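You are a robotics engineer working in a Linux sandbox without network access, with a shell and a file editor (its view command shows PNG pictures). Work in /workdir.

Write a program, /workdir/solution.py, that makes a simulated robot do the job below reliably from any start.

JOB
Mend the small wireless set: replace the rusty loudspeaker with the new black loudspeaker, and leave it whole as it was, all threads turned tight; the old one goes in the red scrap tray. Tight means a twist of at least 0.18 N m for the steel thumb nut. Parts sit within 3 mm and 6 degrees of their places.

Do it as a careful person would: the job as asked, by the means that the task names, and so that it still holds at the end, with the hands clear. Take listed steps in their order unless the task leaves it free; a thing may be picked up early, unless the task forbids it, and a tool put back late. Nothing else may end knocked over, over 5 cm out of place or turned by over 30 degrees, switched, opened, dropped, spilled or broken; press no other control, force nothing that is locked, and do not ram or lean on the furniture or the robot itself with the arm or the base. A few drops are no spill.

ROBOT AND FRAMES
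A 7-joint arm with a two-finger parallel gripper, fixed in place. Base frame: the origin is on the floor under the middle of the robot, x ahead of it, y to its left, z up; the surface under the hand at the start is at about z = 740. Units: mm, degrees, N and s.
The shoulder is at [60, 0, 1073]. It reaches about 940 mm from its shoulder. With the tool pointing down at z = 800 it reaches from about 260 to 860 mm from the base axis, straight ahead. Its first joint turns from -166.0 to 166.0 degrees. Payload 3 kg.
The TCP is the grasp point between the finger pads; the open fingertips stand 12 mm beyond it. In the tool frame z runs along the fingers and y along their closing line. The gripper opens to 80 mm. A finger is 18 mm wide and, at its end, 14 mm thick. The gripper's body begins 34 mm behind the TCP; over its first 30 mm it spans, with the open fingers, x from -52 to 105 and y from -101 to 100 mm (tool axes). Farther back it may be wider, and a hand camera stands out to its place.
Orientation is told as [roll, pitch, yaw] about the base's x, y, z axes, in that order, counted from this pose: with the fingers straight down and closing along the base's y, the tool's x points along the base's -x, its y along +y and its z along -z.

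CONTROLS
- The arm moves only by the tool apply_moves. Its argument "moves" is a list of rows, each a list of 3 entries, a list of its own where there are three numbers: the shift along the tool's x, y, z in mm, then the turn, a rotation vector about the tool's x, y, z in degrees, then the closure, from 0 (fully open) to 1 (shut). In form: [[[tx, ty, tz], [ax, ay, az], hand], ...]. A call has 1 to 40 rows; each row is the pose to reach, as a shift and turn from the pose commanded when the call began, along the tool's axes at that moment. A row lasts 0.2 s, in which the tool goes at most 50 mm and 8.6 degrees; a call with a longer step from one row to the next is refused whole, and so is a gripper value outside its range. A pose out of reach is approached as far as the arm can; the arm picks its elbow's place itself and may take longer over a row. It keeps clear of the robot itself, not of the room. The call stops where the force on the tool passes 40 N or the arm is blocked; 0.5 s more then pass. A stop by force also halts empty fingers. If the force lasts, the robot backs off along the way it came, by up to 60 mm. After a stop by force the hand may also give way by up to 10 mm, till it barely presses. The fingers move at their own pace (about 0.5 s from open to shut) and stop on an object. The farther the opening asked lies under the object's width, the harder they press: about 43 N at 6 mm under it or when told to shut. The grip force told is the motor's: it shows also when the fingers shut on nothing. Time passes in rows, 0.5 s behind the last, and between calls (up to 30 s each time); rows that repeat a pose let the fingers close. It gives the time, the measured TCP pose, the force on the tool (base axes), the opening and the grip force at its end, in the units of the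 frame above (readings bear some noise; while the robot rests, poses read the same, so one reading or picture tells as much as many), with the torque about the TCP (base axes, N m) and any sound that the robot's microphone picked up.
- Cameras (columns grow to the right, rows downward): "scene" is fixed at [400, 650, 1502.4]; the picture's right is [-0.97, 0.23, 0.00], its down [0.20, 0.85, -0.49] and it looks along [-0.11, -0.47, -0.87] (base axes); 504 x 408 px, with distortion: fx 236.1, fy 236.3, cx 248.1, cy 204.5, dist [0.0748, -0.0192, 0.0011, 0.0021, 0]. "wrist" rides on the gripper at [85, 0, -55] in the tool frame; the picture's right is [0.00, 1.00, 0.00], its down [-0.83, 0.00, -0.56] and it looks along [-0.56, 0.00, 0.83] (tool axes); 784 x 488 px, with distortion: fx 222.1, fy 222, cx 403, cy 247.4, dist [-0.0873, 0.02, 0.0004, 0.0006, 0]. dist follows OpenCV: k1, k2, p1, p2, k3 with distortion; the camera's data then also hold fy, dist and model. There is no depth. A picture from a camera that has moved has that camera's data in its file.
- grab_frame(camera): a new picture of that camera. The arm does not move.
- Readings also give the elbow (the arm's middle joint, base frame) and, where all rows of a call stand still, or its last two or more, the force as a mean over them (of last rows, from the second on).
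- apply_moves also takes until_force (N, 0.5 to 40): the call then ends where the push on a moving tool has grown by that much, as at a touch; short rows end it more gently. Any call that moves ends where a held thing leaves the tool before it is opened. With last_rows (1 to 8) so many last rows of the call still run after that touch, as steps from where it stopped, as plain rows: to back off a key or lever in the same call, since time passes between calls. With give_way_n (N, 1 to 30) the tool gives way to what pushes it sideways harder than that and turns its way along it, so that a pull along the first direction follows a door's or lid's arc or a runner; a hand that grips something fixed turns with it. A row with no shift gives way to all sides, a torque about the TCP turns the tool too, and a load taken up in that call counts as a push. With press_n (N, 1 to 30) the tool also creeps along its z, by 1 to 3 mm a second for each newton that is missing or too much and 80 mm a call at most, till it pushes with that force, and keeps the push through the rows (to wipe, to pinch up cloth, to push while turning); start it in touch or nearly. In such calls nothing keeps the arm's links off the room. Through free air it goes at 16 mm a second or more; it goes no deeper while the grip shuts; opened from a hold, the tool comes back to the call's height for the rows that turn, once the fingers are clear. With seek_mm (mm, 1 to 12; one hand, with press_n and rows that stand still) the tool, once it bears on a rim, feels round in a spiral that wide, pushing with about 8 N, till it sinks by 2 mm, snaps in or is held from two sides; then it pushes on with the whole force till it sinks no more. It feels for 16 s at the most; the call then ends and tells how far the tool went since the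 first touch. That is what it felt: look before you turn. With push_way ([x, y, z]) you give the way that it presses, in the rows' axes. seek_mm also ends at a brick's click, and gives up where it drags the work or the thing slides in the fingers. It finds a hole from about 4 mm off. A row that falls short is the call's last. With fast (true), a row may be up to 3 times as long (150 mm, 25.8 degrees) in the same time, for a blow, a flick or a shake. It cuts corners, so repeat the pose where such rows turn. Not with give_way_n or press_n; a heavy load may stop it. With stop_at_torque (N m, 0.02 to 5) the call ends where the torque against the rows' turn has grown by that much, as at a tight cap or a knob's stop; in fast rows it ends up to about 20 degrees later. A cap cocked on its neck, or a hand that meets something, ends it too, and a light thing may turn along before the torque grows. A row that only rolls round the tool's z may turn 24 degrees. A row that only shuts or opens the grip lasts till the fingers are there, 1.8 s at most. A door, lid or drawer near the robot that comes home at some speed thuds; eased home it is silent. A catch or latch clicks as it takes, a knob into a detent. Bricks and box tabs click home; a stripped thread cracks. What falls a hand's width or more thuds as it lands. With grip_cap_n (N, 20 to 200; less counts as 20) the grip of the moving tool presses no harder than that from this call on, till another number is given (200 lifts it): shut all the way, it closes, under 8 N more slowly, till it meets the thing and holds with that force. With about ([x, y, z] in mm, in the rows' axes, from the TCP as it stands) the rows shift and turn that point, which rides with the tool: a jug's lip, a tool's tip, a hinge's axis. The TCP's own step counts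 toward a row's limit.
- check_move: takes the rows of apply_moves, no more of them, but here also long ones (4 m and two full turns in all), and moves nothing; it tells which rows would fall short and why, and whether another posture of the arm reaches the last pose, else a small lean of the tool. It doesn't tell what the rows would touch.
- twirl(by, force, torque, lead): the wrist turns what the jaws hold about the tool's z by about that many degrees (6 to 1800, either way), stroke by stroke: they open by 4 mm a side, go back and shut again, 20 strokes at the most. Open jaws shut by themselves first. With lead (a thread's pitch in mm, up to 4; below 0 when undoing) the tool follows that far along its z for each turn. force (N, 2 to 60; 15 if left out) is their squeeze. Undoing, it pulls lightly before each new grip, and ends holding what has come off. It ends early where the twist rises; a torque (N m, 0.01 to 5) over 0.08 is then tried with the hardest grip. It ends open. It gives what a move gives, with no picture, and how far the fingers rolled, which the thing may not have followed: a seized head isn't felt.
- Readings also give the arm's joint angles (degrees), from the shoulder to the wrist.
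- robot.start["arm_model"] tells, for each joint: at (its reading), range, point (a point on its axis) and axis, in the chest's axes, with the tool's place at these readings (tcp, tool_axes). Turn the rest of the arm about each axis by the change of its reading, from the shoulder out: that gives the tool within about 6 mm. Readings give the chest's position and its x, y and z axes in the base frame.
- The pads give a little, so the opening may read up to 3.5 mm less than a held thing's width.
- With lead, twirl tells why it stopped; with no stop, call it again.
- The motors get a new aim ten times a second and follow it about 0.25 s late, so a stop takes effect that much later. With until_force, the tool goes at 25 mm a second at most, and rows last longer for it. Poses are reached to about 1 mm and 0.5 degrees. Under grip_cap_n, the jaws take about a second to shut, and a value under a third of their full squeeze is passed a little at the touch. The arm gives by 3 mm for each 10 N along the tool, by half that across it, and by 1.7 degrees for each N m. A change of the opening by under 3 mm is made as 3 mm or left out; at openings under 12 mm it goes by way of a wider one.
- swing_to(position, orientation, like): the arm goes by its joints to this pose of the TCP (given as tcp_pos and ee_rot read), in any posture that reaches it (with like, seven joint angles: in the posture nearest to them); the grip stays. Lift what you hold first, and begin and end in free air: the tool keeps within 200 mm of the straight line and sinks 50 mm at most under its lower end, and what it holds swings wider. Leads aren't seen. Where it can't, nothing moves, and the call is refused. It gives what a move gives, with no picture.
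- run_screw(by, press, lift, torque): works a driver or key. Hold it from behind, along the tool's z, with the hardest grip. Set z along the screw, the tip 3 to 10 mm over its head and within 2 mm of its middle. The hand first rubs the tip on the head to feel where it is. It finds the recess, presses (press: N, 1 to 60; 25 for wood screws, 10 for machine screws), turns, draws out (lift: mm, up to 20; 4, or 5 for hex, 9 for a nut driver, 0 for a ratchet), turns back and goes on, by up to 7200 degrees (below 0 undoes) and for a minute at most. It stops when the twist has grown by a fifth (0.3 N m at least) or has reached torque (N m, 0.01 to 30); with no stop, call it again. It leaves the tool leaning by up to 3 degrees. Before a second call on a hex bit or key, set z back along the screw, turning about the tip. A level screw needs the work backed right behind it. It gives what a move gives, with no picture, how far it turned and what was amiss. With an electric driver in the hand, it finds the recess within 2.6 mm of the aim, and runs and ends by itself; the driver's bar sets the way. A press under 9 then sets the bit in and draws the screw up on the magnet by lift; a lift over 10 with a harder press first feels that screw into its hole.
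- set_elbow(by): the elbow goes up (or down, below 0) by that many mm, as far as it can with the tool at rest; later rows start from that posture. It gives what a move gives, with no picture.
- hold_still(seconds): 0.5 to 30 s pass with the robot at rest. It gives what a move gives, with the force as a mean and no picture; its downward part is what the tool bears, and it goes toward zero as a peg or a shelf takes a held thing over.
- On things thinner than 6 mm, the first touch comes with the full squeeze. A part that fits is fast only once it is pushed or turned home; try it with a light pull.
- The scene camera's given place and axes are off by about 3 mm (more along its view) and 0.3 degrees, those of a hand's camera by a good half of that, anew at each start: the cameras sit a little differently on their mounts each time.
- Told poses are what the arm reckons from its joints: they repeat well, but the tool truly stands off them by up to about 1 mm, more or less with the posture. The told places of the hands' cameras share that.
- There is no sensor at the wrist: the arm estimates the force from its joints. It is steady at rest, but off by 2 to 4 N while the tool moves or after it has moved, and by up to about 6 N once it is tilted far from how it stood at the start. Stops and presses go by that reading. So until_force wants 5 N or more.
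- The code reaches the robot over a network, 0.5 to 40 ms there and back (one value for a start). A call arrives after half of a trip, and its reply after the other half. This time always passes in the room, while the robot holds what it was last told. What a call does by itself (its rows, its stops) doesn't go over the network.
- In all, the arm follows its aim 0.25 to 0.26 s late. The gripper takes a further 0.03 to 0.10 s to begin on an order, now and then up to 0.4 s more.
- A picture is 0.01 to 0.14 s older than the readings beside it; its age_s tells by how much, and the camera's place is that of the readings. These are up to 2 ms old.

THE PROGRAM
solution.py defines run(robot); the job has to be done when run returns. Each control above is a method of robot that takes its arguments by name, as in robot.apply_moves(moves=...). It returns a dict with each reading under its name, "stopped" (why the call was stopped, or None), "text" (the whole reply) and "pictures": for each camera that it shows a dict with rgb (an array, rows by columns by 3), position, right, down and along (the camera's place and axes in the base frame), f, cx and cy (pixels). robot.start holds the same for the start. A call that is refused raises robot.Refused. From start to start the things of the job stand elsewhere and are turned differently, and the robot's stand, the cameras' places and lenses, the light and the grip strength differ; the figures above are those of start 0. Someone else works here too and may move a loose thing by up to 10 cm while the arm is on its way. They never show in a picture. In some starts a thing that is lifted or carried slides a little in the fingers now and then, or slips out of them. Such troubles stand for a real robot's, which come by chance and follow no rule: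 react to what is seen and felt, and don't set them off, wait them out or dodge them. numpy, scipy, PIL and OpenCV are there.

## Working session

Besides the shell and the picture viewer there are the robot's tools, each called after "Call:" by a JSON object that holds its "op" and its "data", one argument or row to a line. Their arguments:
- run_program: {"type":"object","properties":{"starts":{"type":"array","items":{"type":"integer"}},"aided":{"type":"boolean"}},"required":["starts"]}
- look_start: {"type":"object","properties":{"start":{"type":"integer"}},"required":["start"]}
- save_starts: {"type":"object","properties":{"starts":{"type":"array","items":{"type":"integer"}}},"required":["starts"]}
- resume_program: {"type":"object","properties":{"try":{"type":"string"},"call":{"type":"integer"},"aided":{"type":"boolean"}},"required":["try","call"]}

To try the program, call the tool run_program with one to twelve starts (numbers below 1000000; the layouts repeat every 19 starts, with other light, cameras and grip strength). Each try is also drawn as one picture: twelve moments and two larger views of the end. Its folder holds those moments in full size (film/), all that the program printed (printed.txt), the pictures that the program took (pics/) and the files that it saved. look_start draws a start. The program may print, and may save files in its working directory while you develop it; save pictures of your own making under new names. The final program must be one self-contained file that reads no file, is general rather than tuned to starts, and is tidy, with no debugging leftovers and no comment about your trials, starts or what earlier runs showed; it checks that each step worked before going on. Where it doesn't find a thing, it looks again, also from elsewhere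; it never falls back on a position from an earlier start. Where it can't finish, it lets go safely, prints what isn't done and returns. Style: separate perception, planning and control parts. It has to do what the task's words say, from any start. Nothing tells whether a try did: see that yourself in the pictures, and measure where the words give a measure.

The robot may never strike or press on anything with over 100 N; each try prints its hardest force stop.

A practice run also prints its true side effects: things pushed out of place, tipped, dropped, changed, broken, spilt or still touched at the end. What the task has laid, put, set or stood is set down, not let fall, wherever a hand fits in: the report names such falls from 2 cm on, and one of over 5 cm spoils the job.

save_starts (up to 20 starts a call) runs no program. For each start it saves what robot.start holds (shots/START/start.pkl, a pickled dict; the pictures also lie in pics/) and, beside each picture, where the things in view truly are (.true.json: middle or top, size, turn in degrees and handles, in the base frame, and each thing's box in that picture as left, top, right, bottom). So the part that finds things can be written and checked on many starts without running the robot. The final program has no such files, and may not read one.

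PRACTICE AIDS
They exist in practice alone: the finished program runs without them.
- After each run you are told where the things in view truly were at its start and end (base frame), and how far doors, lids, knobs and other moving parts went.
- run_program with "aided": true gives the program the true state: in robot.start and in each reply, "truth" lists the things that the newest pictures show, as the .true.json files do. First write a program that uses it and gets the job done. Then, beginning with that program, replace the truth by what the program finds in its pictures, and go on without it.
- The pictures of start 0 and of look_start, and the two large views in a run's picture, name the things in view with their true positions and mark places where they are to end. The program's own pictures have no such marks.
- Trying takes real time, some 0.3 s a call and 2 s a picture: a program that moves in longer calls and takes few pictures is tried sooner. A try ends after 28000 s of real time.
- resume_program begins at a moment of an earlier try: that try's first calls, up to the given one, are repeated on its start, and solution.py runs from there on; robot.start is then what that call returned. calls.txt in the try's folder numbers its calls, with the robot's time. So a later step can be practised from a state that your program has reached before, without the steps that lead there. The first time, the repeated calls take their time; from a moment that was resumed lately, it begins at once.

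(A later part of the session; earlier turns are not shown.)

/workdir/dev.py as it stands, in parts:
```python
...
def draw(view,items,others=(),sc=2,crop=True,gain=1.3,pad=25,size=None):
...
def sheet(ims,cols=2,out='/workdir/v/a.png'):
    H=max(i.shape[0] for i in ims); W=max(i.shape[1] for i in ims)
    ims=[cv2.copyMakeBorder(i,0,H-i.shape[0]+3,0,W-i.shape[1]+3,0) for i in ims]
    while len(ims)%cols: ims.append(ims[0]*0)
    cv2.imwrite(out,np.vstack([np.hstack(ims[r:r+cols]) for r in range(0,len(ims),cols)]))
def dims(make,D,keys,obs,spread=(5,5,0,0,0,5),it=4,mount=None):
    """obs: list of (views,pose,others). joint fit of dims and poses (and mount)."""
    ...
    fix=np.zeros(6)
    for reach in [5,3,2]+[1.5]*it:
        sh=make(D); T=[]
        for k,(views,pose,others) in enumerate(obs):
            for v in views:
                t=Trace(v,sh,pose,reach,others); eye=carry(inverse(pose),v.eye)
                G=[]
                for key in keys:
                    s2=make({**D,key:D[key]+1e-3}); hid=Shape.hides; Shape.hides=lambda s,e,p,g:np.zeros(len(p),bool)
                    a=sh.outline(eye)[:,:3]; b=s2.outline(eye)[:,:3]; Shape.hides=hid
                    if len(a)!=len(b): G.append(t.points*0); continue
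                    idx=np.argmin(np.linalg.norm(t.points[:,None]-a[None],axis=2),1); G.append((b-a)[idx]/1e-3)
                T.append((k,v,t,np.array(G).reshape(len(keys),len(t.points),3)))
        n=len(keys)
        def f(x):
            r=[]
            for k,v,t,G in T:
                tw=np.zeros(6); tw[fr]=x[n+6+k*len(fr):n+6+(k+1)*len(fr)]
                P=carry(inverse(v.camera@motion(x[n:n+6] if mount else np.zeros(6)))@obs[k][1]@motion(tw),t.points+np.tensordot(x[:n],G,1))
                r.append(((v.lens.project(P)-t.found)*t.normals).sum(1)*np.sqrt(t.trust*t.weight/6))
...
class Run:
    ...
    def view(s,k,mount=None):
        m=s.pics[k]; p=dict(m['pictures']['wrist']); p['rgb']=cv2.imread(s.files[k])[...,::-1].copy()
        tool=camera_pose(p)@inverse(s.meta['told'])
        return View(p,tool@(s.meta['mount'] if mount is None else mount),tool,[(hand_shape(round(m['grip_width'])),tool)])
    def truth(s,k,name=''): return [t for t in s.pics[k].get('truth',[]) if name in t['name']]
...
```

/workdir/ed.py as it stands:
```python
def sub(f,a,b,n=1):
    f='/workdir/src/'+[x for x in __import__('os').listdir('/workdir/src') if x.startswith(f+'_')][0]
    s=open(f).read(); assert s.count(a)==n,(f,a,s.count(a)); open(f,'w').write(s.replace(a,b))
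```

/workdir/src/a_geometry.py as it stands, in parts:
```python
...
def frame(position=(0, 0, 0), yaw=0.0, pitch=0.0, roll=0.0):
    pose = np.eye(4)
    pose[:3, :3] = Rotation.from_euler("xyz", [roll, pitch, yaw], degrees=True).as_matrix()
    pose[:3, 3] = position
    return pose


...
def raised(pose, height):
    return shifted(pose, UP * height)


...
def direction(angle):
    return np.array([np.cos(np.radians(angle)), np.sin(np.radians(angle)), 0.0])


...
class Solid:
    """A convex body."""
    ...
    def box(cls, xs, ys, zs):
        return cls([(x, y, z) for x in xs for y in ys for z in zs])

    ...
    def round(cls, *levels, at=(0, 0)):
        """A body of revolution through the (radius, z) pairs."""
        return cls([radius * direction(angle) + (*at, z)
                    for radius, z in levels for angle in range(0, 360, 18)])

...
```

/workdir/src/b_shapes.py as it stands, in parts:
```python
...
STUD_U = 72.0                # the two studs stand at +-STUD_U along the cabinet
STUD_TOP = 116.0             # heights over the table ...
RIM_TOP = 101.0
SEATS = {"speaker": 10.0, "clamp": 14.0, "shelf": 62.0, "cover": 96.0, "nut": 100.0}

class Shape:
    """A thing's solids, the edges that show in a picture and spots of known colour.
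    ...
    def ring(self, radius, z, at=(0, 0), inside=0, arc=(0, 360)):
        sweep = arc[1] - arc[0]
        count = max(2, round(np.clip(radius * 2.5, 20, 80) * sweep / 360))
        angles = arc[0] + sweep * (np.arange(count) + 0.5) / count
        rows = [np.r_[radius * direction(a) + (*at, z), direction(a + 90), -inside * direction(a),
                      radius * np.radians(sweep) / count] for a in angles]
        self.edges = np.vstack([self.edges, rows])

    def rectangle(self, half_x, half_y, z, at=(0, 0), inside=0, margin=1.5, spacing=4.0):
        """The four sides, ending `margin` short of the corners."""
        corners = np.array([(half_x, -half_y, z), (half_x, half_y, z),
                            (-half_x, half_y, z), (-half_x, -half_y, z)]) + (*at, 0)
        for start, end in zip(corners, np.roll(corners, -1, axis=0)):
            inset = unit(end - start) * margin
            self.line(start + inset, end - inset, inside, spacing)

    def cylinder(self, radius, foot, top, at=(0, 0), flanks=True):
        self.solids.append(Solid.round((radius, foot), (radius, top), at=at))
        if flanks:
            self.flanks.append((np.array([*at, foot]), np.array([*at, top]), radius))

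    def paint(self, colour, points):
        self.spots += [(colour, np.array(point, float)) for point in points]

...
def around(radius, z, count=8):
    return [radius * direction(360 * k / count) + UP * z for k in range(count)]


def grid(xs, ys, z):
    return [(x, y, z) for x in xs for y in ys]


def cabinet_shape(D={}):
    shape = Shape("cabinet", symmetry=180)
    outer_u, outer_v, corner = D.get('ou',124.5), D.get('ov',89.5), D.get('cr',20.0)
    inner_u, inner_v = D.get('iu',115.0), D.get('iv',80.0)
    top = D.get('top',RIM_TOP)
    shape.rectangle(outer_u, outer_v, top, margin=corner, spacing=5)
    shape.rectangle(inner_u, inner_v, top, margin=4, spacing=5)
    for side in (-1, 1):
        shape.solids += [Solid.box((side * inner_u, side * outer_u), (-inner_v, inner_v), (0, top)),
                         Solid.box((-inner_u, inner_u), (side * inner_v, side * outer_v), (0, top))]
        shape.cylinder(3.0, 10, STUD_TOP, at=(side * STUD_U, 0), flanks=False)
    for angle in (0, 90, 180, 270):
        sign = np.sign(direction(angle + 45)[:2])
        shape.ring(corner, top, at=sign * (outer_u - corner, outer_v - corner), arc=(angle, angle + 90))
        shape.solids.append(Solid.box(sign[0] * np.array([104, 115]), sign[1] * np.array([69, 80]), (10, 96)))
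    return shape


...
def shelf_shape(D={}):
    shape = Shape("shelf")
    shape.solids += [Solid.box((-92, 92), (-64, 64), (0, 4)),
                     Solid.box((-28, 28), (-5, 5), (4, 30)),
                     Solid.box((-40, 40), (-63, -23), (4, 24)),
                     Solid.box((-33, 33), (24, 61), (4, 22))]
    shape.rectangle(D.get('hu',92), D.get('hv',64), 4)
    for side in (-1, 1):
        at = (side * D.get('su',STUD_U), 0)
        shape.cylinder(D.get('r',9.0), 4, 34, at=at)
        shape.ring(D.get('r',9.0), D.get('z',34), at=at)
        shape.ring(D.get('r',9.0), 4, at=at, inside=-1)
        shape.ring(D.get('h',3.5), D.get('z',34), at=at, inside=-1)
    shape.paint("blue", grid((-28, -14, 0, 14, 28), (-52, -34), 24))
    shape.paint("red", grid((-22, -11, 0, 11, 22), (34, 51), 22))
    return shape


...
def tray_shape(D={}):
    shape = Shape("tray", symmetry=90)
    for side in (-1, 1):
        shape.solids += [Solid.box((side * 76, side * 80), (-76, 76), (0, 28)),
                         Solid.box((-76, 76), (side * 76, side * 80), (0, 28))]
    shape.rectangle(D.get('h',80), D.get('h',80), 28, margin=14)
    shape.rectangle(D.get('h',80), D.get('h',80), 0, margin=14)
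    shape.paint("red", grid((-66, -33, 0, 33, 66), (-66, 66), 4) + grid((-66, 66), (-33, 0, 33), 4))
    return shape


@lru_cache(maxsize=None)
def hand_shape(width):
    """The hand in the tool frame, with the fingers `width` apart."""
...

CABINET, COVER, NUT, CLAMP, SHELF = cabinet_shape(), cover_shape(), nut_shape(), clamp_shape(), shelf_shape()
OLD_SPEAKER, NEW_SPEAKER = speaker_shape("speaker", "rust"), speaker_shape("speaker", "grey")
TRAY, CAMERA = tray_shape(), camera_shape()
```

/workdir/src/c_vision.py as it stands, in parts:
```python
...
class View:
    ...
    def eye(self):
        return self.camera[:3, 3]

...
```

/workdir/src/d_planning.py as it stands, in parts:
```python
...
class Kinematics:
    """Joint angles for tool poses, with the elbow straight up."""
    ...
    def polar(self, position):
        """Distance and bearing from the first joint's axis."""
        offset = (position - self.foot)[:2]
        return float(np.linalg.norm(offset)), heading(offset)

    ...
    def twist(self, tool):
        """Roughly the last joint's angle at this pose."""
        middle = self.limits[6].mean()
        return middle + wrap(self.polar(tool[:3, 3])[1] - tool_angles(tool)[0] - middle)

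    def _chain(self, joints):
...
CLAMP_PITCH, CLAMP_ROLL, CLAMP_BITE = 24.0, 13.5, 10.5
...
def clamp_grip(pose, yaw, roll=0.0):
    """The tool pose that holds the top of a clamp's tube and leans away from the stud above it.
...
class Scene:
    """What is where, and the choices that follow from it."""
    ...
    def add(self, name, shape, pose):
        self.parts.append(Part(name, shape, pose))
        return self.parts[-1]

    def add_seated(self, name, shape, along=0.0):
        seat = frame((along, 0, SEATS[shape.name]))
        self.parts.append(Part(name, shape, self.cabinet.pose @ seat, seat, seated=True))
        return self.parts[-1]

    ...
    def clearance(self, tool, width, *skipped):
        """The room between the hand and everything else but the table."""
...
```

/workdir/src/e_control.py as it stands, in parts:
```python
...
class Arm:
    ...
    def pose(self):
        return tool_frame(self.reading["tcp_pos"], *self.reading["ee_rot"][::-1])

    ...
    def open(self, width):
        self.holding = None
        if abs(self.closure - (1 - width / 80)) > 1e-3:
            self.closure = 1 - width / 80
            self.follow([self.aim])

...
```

View /workdir/v/a.png

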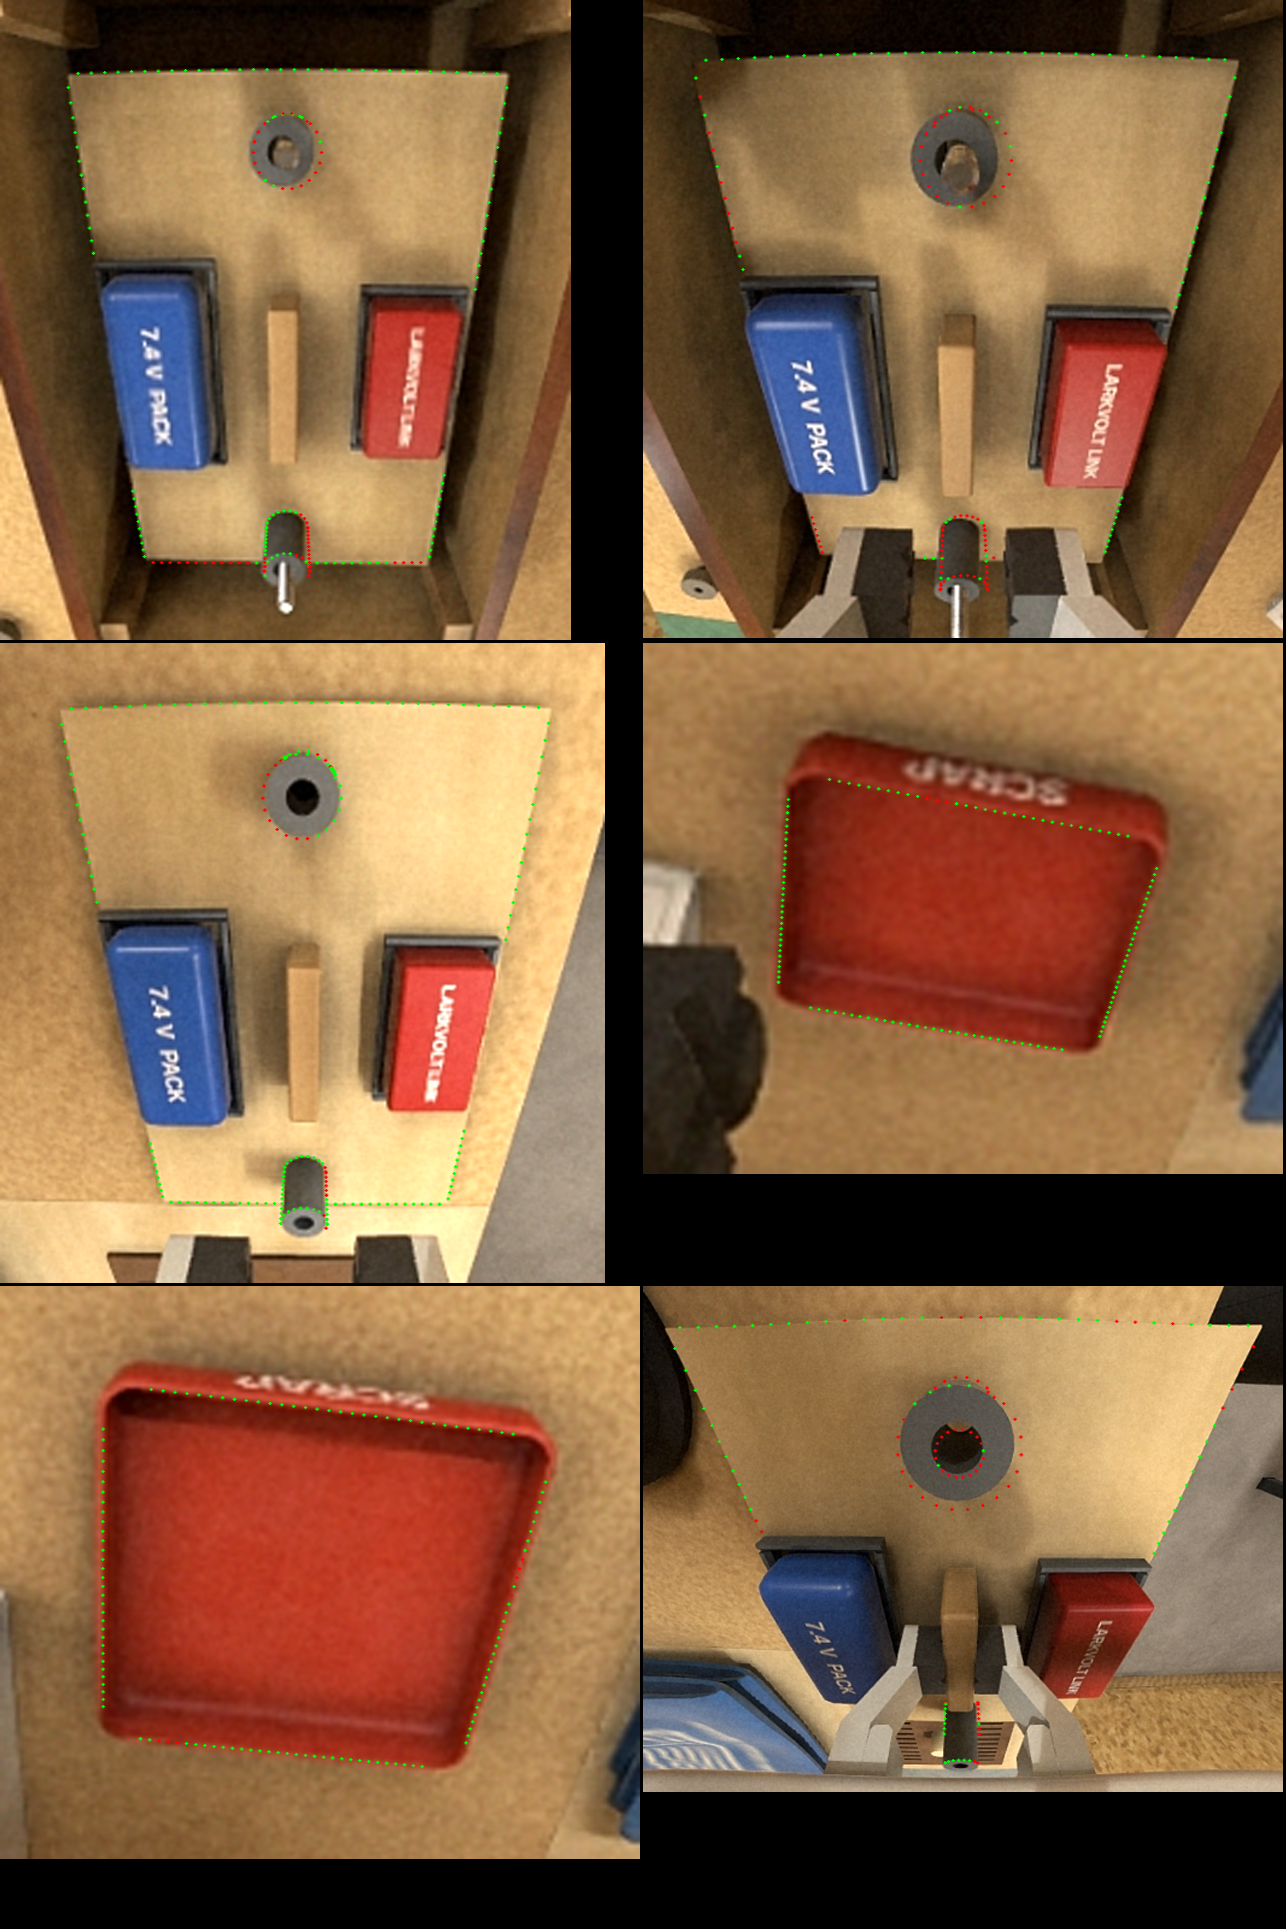

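```bash
cd /workdir; python3 - <<'E'
s=open('dev.py').read()
s=s.replace("s2=make({**D,key:D[key]+1e-3})","s2=make({**D,key:D[key]+1e-5})").replace("(b-a)[idx]/1e-3","(b-a)[idx]/1e-5")
open('dev.py','w').write(s)
from ed import sub
sub('b','''    shape.solids += [Solid.box((-92, 92), (-64, 64), (0, 4)),''','''    t=D.get('t',4)
    shape.solids += [Solid.box((-92, 92), (-64, 64), (0, t)),''')
sub('b',"D.get('hv',64), 4)","D.get('hv',64), t)")
sub('b',"shape.cylinder(D.get('r',9.0), 4, 34, at=at)","shape.cylinder(D.get('r',9.0), t, D.get('z',34), at=at)")
sub('b',"shape.ring(D.get('r',9.0), 4, at=at, inside=-1)","shape.ring(D.get('r',9.0), t, at=at, inside=-1)")
sub('b',"Solid.box((side * 76, side * 80), (-76, 76), (0, 28)),","Solid.box((side * 75, side * 77.5), (-75, 75), (0, 28)),")
sub('b',"Solid.box((-76, 76), (side * 76, side * 80), (0, 28))]","Solid.box((-75, 75), (side * 75, side * 77.5), (0, 28))]")
sub('b',"D.get('h',80), 28, margin","D.get('h',80), D.get('z',28), margin")
E
cat > t1.py <<'E'
from dev import *
r=Run(20)
def parts(k,name): return [p for p in r.pics[k+1]['parts'] if p[0]==name]
obs=[([r.view(k)],parts(k,'cabinet')[0][1],[]) for k in (29,30,31,35,36,40,41,45,47,48)]
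dims(cabinet_shape,dict(ou=124.5,ov=89.5,cr=19.1,iu=115,iv=80,top=101),['ou','ov','cr','iu','iv'],obs)
obs=[([r.view(k) for k in (29,30,31)],parts(30,'shelf')[0][1],[(CABINET,parts(30,'cabinet')[0][1])]),([r.view(34)],parts(34,'shelf')[0][1],[])]
v=r.view(33); obs.append(([v],v.tool@parts(32,'shelf')[0][2],[]))
D,P,_=dims(shelf_shape,dict(hu=92,hv=64,su=72,r=8.1,z=34.1,h=3.5,t=5.01),['hu','hv','r','z','h','t'],obs,spread=(5,5,5,2,2,5))
ims=[draw(o[0][-1],[(shelf_shape(D),p)],size=640) for o,p in zip(obs,P)]
obs=[([r.view(k) for k in (1,2,46)],parts(46,'scrap tray')[0][1],[])]
D,P,_=dims(tray_shape,dict(h=78.1,z=28),['h','z'],obs)
ims+=[draw(o[0][0],[(tray_shape(D),p)],size=640) for o,p in zip(obs,P)]
sheet(ims,2)
print(r.truth(34,'shelf'),r.truth(31,'shelf'))
E
python3 t1.py
```

```text
{'ou': 124.5, 'ov': 89.61, 'cr': 18.45, 'iu': 115.08, 'iv': 80.0} med 0.172 fix 
    [ 661.24 -213.83  740.  ] -80.51 0.0
    [ 661.31 -213.51  740.  ] -80.56 0.0
    [ 661.44 -214.27  740.  ] -80.63 0.0
    [ 661.28 -213.65  740.  ] -80.51 0.0
    [ 661.29 -213.11  740.  ] -80.57 0.0
    [ 660.73 -214.14  740.  ] -80.35 0.0
    [ 660.65 -213.79  740.  ] -80.36 0.0
    [ 660.58 -213.97  740.  ] -80.56 0.0
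    [ 660.85 -214.06  740.  ] -80.56 0.0
    [ 660.79 -214.02  740.  ] -80.61 0.0
{'hu': 91.97, 'hv': 63.84, 'r': 8.48, 'z': 33.81, 'h': 3.83, 't': 5.58} med 0.094 fix 
    [ 661.23 -213.69  802.69] -80.57 1.98
    [538.79 159.16 740.07] 90.49 0.05
    [538.78 159.66 784.02] 90.53 0.83
{'h': 78.02, 'z': 28.67} med 0.126 fix 
    [926.48 112.64 740.  ] 0.06 0.0
[{'name': 'plywood shelf', 'centre': [538.0, 160.0, 757.0], 'size': [184.0, 128.0, 34.0], 'yaw': 90.0, 'tilt': 0, 'foot_top_z': [740.0, 774.0]}] [{'name': 'plywood shelf', 'centre': [660.0, -213.0, 819.0], 'size': [184.0, 128.0, 34.0], 'yaw': -81.0, 'tilt': 2, 'foot_top_z': [800.0, 838.0]}]
```

View /workdir/v/a.png

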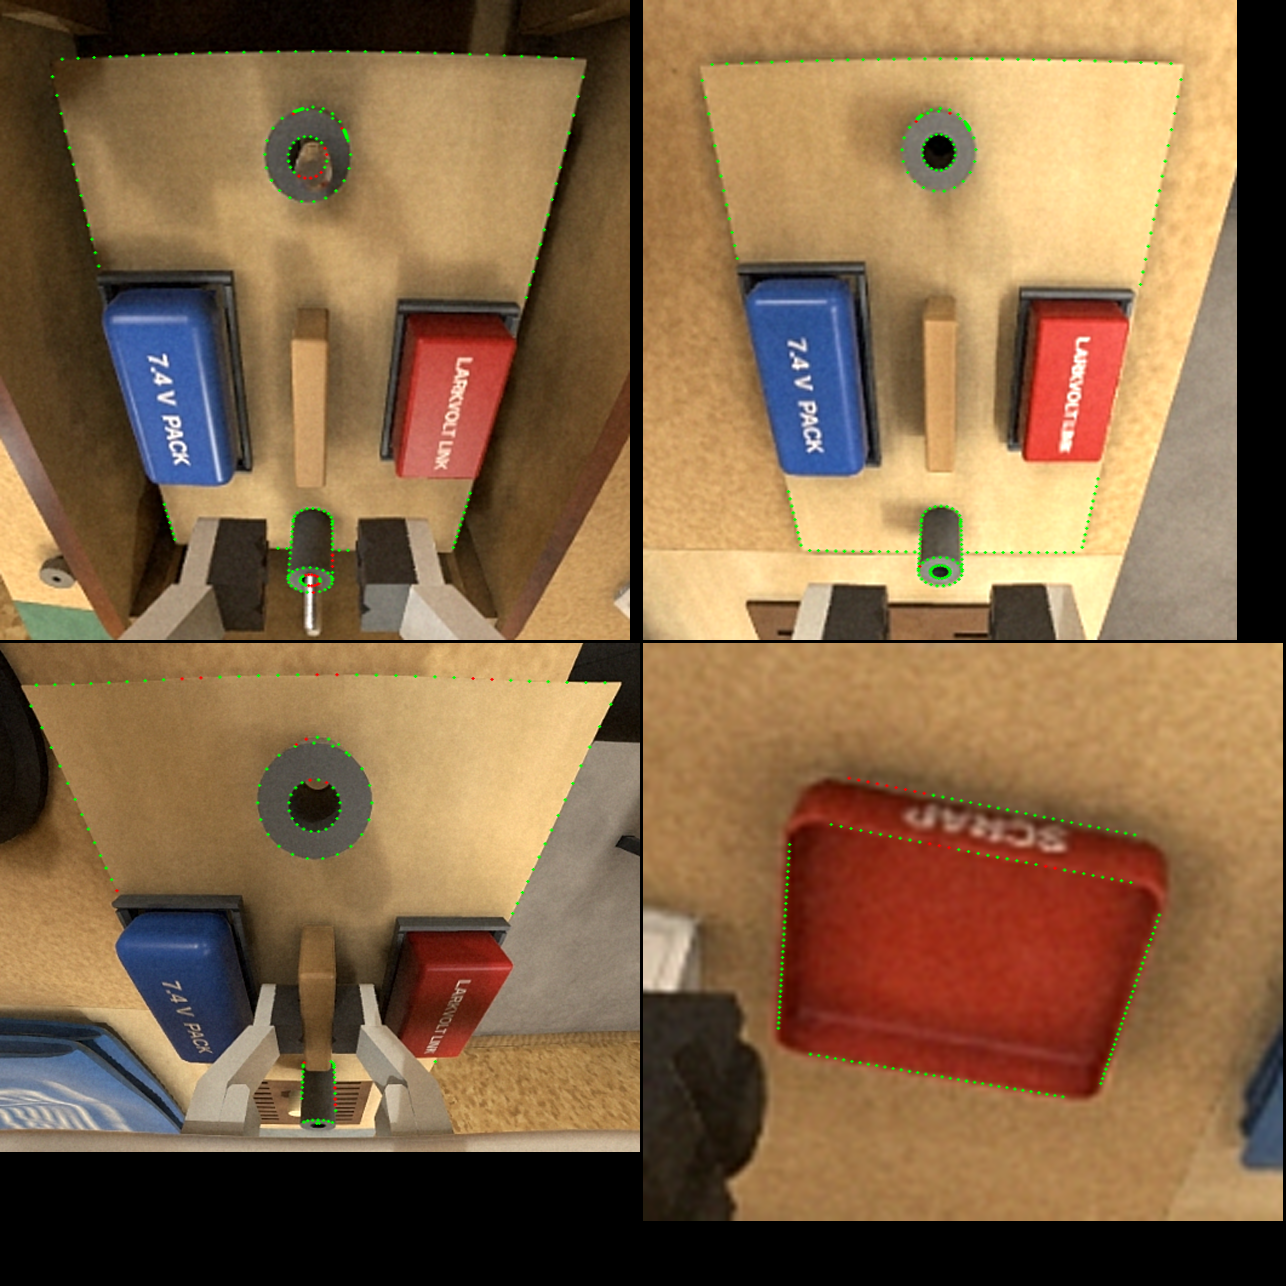

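```bash
cd /workdir; cp src/b_shapes.py old/b_shapes_params.py; python3 - <<'E'
s=open('src/b_shapes.py').read()
a=s.index('def cabinet_shape'); b=s.index('@lru_cache(maxsize=None)\ndef hand_shape')
s=s[:a]+'''def cabinet_shape(closed):
    """The cabinet; the inner edge of its rim shows clearly only while the cover is off."""
    shape = Shape("cabinet", symmetry=180)
    outer_u, outer_v, corner, inner_u, inner_v = 124.5, 89.5, 18.5, 115.0, 80.0
    shape.rectangle(outer_u, outer_v, RIM_TOP, margin=corner, spacing=5)
    if not closed:
        shape.rectangle(inner_u, inner_v, RIM_TOP, margin=4, spacing=5)
    for side in (-1, 1):
        shape.solids += [Solid.box((side * inner_u, side * outer_u), (-inner_v, inner_v), (0, RIM_TOP)),
                         Solid.box((-inner_u, inner_u), (side * inner_v, side * outer_v), (0, RIM_TOP))]
        shape.cylinder(3.0, 10, STUD_TOP, at=(side * STUD_U, 0), flanks=False)
    for angle in (0, 90, 180, 270):
        sign = np.sign(direction(angle + 45)[:2])
        shape.ring(corner, RIM_TOP, at=sign * (outer_u - corner, outer_v - corner), arc=(angle, angle + 90))
        shape.solids.append(Solid.box(sign[0] * np.array([104, 115]), sign[1] * np.array([69, 80]), (10, 96)))
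    return shape


def cover_shape():
    shape = Shape("cover", symmetry=180)
    shape.solids.append(Solid.box((-113.5, 113.5), (-78.5, 78.5), (0, 4)))
    shape.cylinder(11.0, 4, 23, flanks=False)
    for u in np.arange(-6, 7) * SLOT_PITCH:
        for v in (-48, 48):
            shape.rectangle(2.5, 18, 4, at=(u, v), inside=-1, margin=1.5, spacing=8)
    return shape


def nut_shape():
    shape = Shape("nut", symmetry=0, tilts=(0, 48, 90, 180))
    shape.cylinder(13.0, 6, 15)
    shape.cylinder(7.5, 0, 6, flanks=False)
    for radius, z in ((13.0, 15), (13.0, 6), (7.5, 0), (3.2, 0), (3.2, 15)):
        shape.ring(radius, z)
    shape.paint("grey", around(8, 15) + around(5.5, 0))
    return shape


def clamp_shape():
    shape = Shape("clamp", symmetry=0, tilts=(0, 104))
    shape.cylinder(19.0, 0, 4, flanks=False)
    shape.cylinder(8.0, 4, 48)
    for radius, z in ((19.0, 4), (19.0, 0), (8.0, 48), (3.5, 0), (3.5, 48)):
        shape.ring(radius, z)
    shape.paint("grey", around(14, 4) + around(14, 0) + around(6, 48, 4) + around(8, 20, 6) + around(8, 36, 6))
    return shape


def shelf_shape():
    """The plate with its handle, the battery pack, the module and two spacers."""
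    shape = Shape("shelf")
    plate = 5.6
    shape.solids += [Solid.box((-92, 92), (-64, 64), (0, plate)),
                     Solid.box((-28, 28), (-5, 5), (plate, 30)),
                     Solid.box((-40, 40), (-63, -23), (plate, 24)),
                     Solid.box((-33, 33), (24, 61), (plate, 22))]
    shape.rectangle(92, 63.9, plate)
    for side in (-1, 1):
        at = (side * STUD_U, 0)
        shape.cylinder(8.5, plate, 33.9, at=at)
        shape.ring(8.5, 33.9, at=at)
        shape.ring(8.5, plate, at=at, inside=-1)
        shape.ring(3.8, 33.9, at=at, inside=-1)
    shape.paint("blue", grid((-28, -14, 0, 14, 28), (-52, -34), 24))
    shape.paint("red", grid((-22, -11, 0, 11, 22), (34, 51), 22))
    return shape


def speaker_shape(colour):
    shape = Shape("speaker", symmetry=0)
    shape.cylinder(60.0, 0, 4, flanks=False)
    shape.solids.append(Solid.round((50, 4), (22, 30)))
    shape.cylinder(26.0, 30, 48, flanks=False)
    shape.ring(60.0, 4)
    shape.ring(26.0, 48)
    shape.ring(18.0, 48, inside=1)
    shape.paint(colour, around(56, 4, 12) + around(22, 48))
    return shape


def tray_shape():
    shape = Shape("tray", symmetry=90)
    for side in (-1, 1):
        shape.solids += [Solid.box((side * 75, side * 78), (-75, 75), (0, 28.5)),
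                         Solid.box((-75, 75), (side * 75, side * 78), (0, 28.5))]
    for z in (0, 28.5):
        shape.rectangle(78, 78, z, margin=14)
    shape.paint("red", grid((-66, -33, 0, 33, 66), (-66, 66), TRAY_FLOOR) + grid((-66, 66), (-33, 0, 33), TRAY_FLOOR))
    return shape


'''+s[b:]
s=s.replace('''CABINET, COVER, NUT, CLAMP, SHELF = cabinet_shape(), cover_shape(), nut_shape(), clamp_shape(), shelf_shape()
OLD_SPEAKER, NEW_SPEAKER = speaker_shape("speaker", "rust"), speaker_shape("speaker", "grey")
''','''CABINET, CLOSED_CABINET = cabinet_shape(closed=False), cabinet_shape(closed=True)
COVER, NUT, CLAMP, SHELF = cover_shape(), nut_shape(), clamp_shape(), shelf_shape()
OLD_SPEAKER, NEW_SPEAKER = speaker_shape("rust"), speaker_shape("grey")
''')
s=s.replace('''STUD_TOP = 116.0             # heights over the table ...
RIM_TOP = 101.0
''','''SLOT_PITCH = 15.0            # of the slots in the back cover
STUD_TOP, RIM_TOP, TRAY_FLOOR = 116.0, 101.0, 4.0      # these and the seats are heights over the table
''')
open('src/b_shapes.py','w').write(s)
E
cat > t2.py <<'E'
from dev import *
def free_posture(K,tool):
    joints = np.array([K.polar(tool[:3, 3])[1], 25, 0, 90, 0, 65, K.twist(tool)], float)
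    for _ in range(60):
        turn, position, points, axes = K._chain(joints)
        error = np.r_[tool[:3, 3] - position, 300 * cv2.Rodrigues(tool[:3, :3] @ turn.T)[0].ravel()]
        if np.linalg.norm(error)<.3: return joints.round().astype(int).tolist(),round(np.linalg.norm(points[4]-points[0]))
        slopes = np.c_[np.cross(axes, position - points), 300 * axes][K.FREE]
        step = np.degrees(np.linalg.solve(slopes @ slopes.T + 20 * np.eye(6), slopes @ error))
        joints[K.FREE] += step * min(1, 25 / np.abs(step).max())
for s in (5,6,7):
    st=pickle.load(open(f'shots/{s}/start.pkl','rb')); K=Kinematics(st); sc=Scene(K)
    T=json.load(open(f'shots/{s}/pics/000_scene.true.json'))['things']
    c=[t for t in T if t['name']=='midget radio cabinet'][0]; sc.cabinet=sc.add('cab',CABINET,frame(np.r_[c['centre'][:2],740]+7*direction(c['yaw']+90),c['yaw']))
    print(s,K.polar(sc.cabinet.pose[:3,3]),c['yaw'],K.limits.tolist() if s==5 else '')
    sc.add_seated('s',OLD_SPEAKER)
    for al in (72,-72):
        p=sc.add_seated('c',CLAMP,al); outward=c['yaw']+(0 if al>0 else 180)
        for side in (-1,1):
            for swing in (115,125,135):
                tool=clamp_grip(p.pose,outward-side*swing,side*CLAMP_ROLL)[0]
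                print('  ',al,side,swing,round(sc.clearance(tool,28,p),1),free_posture(K,tool),free_posture(K,raised(tool,90)))
        sc.parts.pop()
E
python3 t2.py
```

```text
5 (744.7590906482307, 18.191440731385047) -69.0 [[-164.0, 164.0], [-99.0, 99.0], [-164.0, 164.0], [6.0, 174.0], [-164.0, 164.0], [-33.0, 179.0], [-209.0, 119.0]]
   72 -1 115 1.0 None ([19, 71, 0, 31, -23, 93, -28], 719)
   72 -1 125 2.9 ([19, 69, 0, 49, -26, 75, -30], 706) ([19, 60, 0, 51, -25, 81, -33], 703)
   72 -1 135 -0.5 ([19, 63, 0, 60, -29, 66, -36], 690) ([19, 55, 0, 62, -28, 72, -39], 686)
   72 1 115 1.0 ([14, 50, 0, 88, -43, 30, -123], 619) ([15, 40, 0, 92, -37, 35, -130], 607)
   72 1 125 2.9 ([16, 51, 0, 85, -41, 37, -115], 630) ([16, 42, 0, 88, -37, 42, -121], 620)
   72 1 135 -0.5 ([17, 53, 0, 81, -39, 44, -108], 642) ([18, 44, 0, 83, -35, 50, -113], 634)
   -72 -1 115 1.0 ([21, 49, 0, 89, 43, 33, -243], 618) ([21, 40, 0, 92, 38, 39, -236], 608)
   -72 -1 125 2.9 ([20, 51, 0, 85, 41, 40, -250], 630) ([19, 41, 0, 88, 36, 46, -244], 621)
   -72 -1 135 -0.5 ([19, 53, 0, 80, 38, 47, -256], 644) ([18, 44, 0, 83, 34, 53, -251], 636)
   -72 1 115 1.0 None None
   -72 1 125 2.9 ([17, 70, 0, 47, 24, 78, 26], 709) ([17, 61, 0, 49, 24, 84, 28], 706)
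   -72 1 135 -0.5 ([17, 64, 0, 58, 28, 70, 32], 693) ([17, 55, 0, 60, 27, 75, 35], 689)
6 (744.4690018583138, 16.586838801293275) -68.0 
   72 -1 115 1.0 None ([18, 69, 0, 34, -23, 91, -30], 718)
   72 -1 125 2.9 ([18, 68, 0, 50, -27, 74, -32], 705) ([18, 60, 0, 52, -26, 79, -35], 702)
   72 -1 135 -0.5 ([17, 63, 0, 60, -30, 65, -38], 689) ([18, 54, 0, 63, -29, 71, -41], 684)
   72 1 115 1.0 ([13, 50, 0, 88, -43, 29, -125], 619) ([13, 40, 0, 92, -37, 34, -132], 607)
   72 1 125 2.9 ([14, 51, 0, 85, -42, 36, -117], 629) ([15, 42, 0, 88, -37, 41, -123], 619)
   72 1 135 -0.5 ([15, 53, 0, 81, -39, 43, -110], 641) ([16, 44, 0, 84, -35, 48, -115], 633)
   -72 -1 115 1.0 ([19, 49, 0, 89, 43, 35, -245], 618) ([19, 40, 0, 92, 38, 40, -239], 608)
   -72 -1 125 2.9 ([18, 51, 0, 85, 40, 42, -252], 630) ([18, 41, 0, 88, 36, 47, -247], 621)
   -72 -1 135 -0.5 ([17, 53, 0, 80, 37, 49, 102], 644) ([17, 44, 0, 82, 34, 54, 106], 637)
   -72 1 115 1.0 None None
   -72 1 125 2.9 ([16, 70, 0, 46, 24, 80, 24], 709) ([16, 61, 0, 49, 23, 85, 26], 706)
   -72 1 135 -0.5 ([16, 64, 0, 58, 27, 71, 30], 694) ([16, 55, 0, 60, 26, 77, 33], 690)
7 (775.3417316725094, 22.3142261636416) -62.0 
   72 -1 115 1.0 None None
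   72 -1 125 2.9 None None
   72 -1 135 -0.5 ([24, 77, 0, 35, -28, 75, -43], 718) ([24, 66, 0, 41, -27, 79, -45], 714)
   72 1 115 1.0 ([19, 55, 0, 79, -39, 32, -131], 647) ([20, 46, 0, 83, -34, 37, -136], 637)
   72 1 125 2.9 ([20, 57, 0, 75, -38, 39, -122], 658) ([21, 47, 0, 78, -34, 44, -127], 649)
   72 1 135 -0.5 ([21, 59, 0, 70, -36, 47, -115], 670) ([22, 50, 0, 73, -33, 52, -119], 662)
   -72 -1 115 1.0 ([24, 54, 0, 79, 39, 38, -241], 646) ([24, 45, 0, 82, 35, 44, -236], 637)
   -72 -1 125 2.9 ([23, 57, 0, 74, 37, 46, -248], 659) ([23, 47, 0, 77, 34, 51, -244], 651)
   -72 -1 135 -0.5 ([22, 59, 0, 68, 34, 53, 105], 673) ([22, 50, 0, 71, 32, 59, 109], 667)
   -72 1 115 1.0 None None
   -72 1 125 2.9 None None
   -72 1 135 -0.5 None ([21, 72, 0, 30, 25, 89, 38], 719)
```

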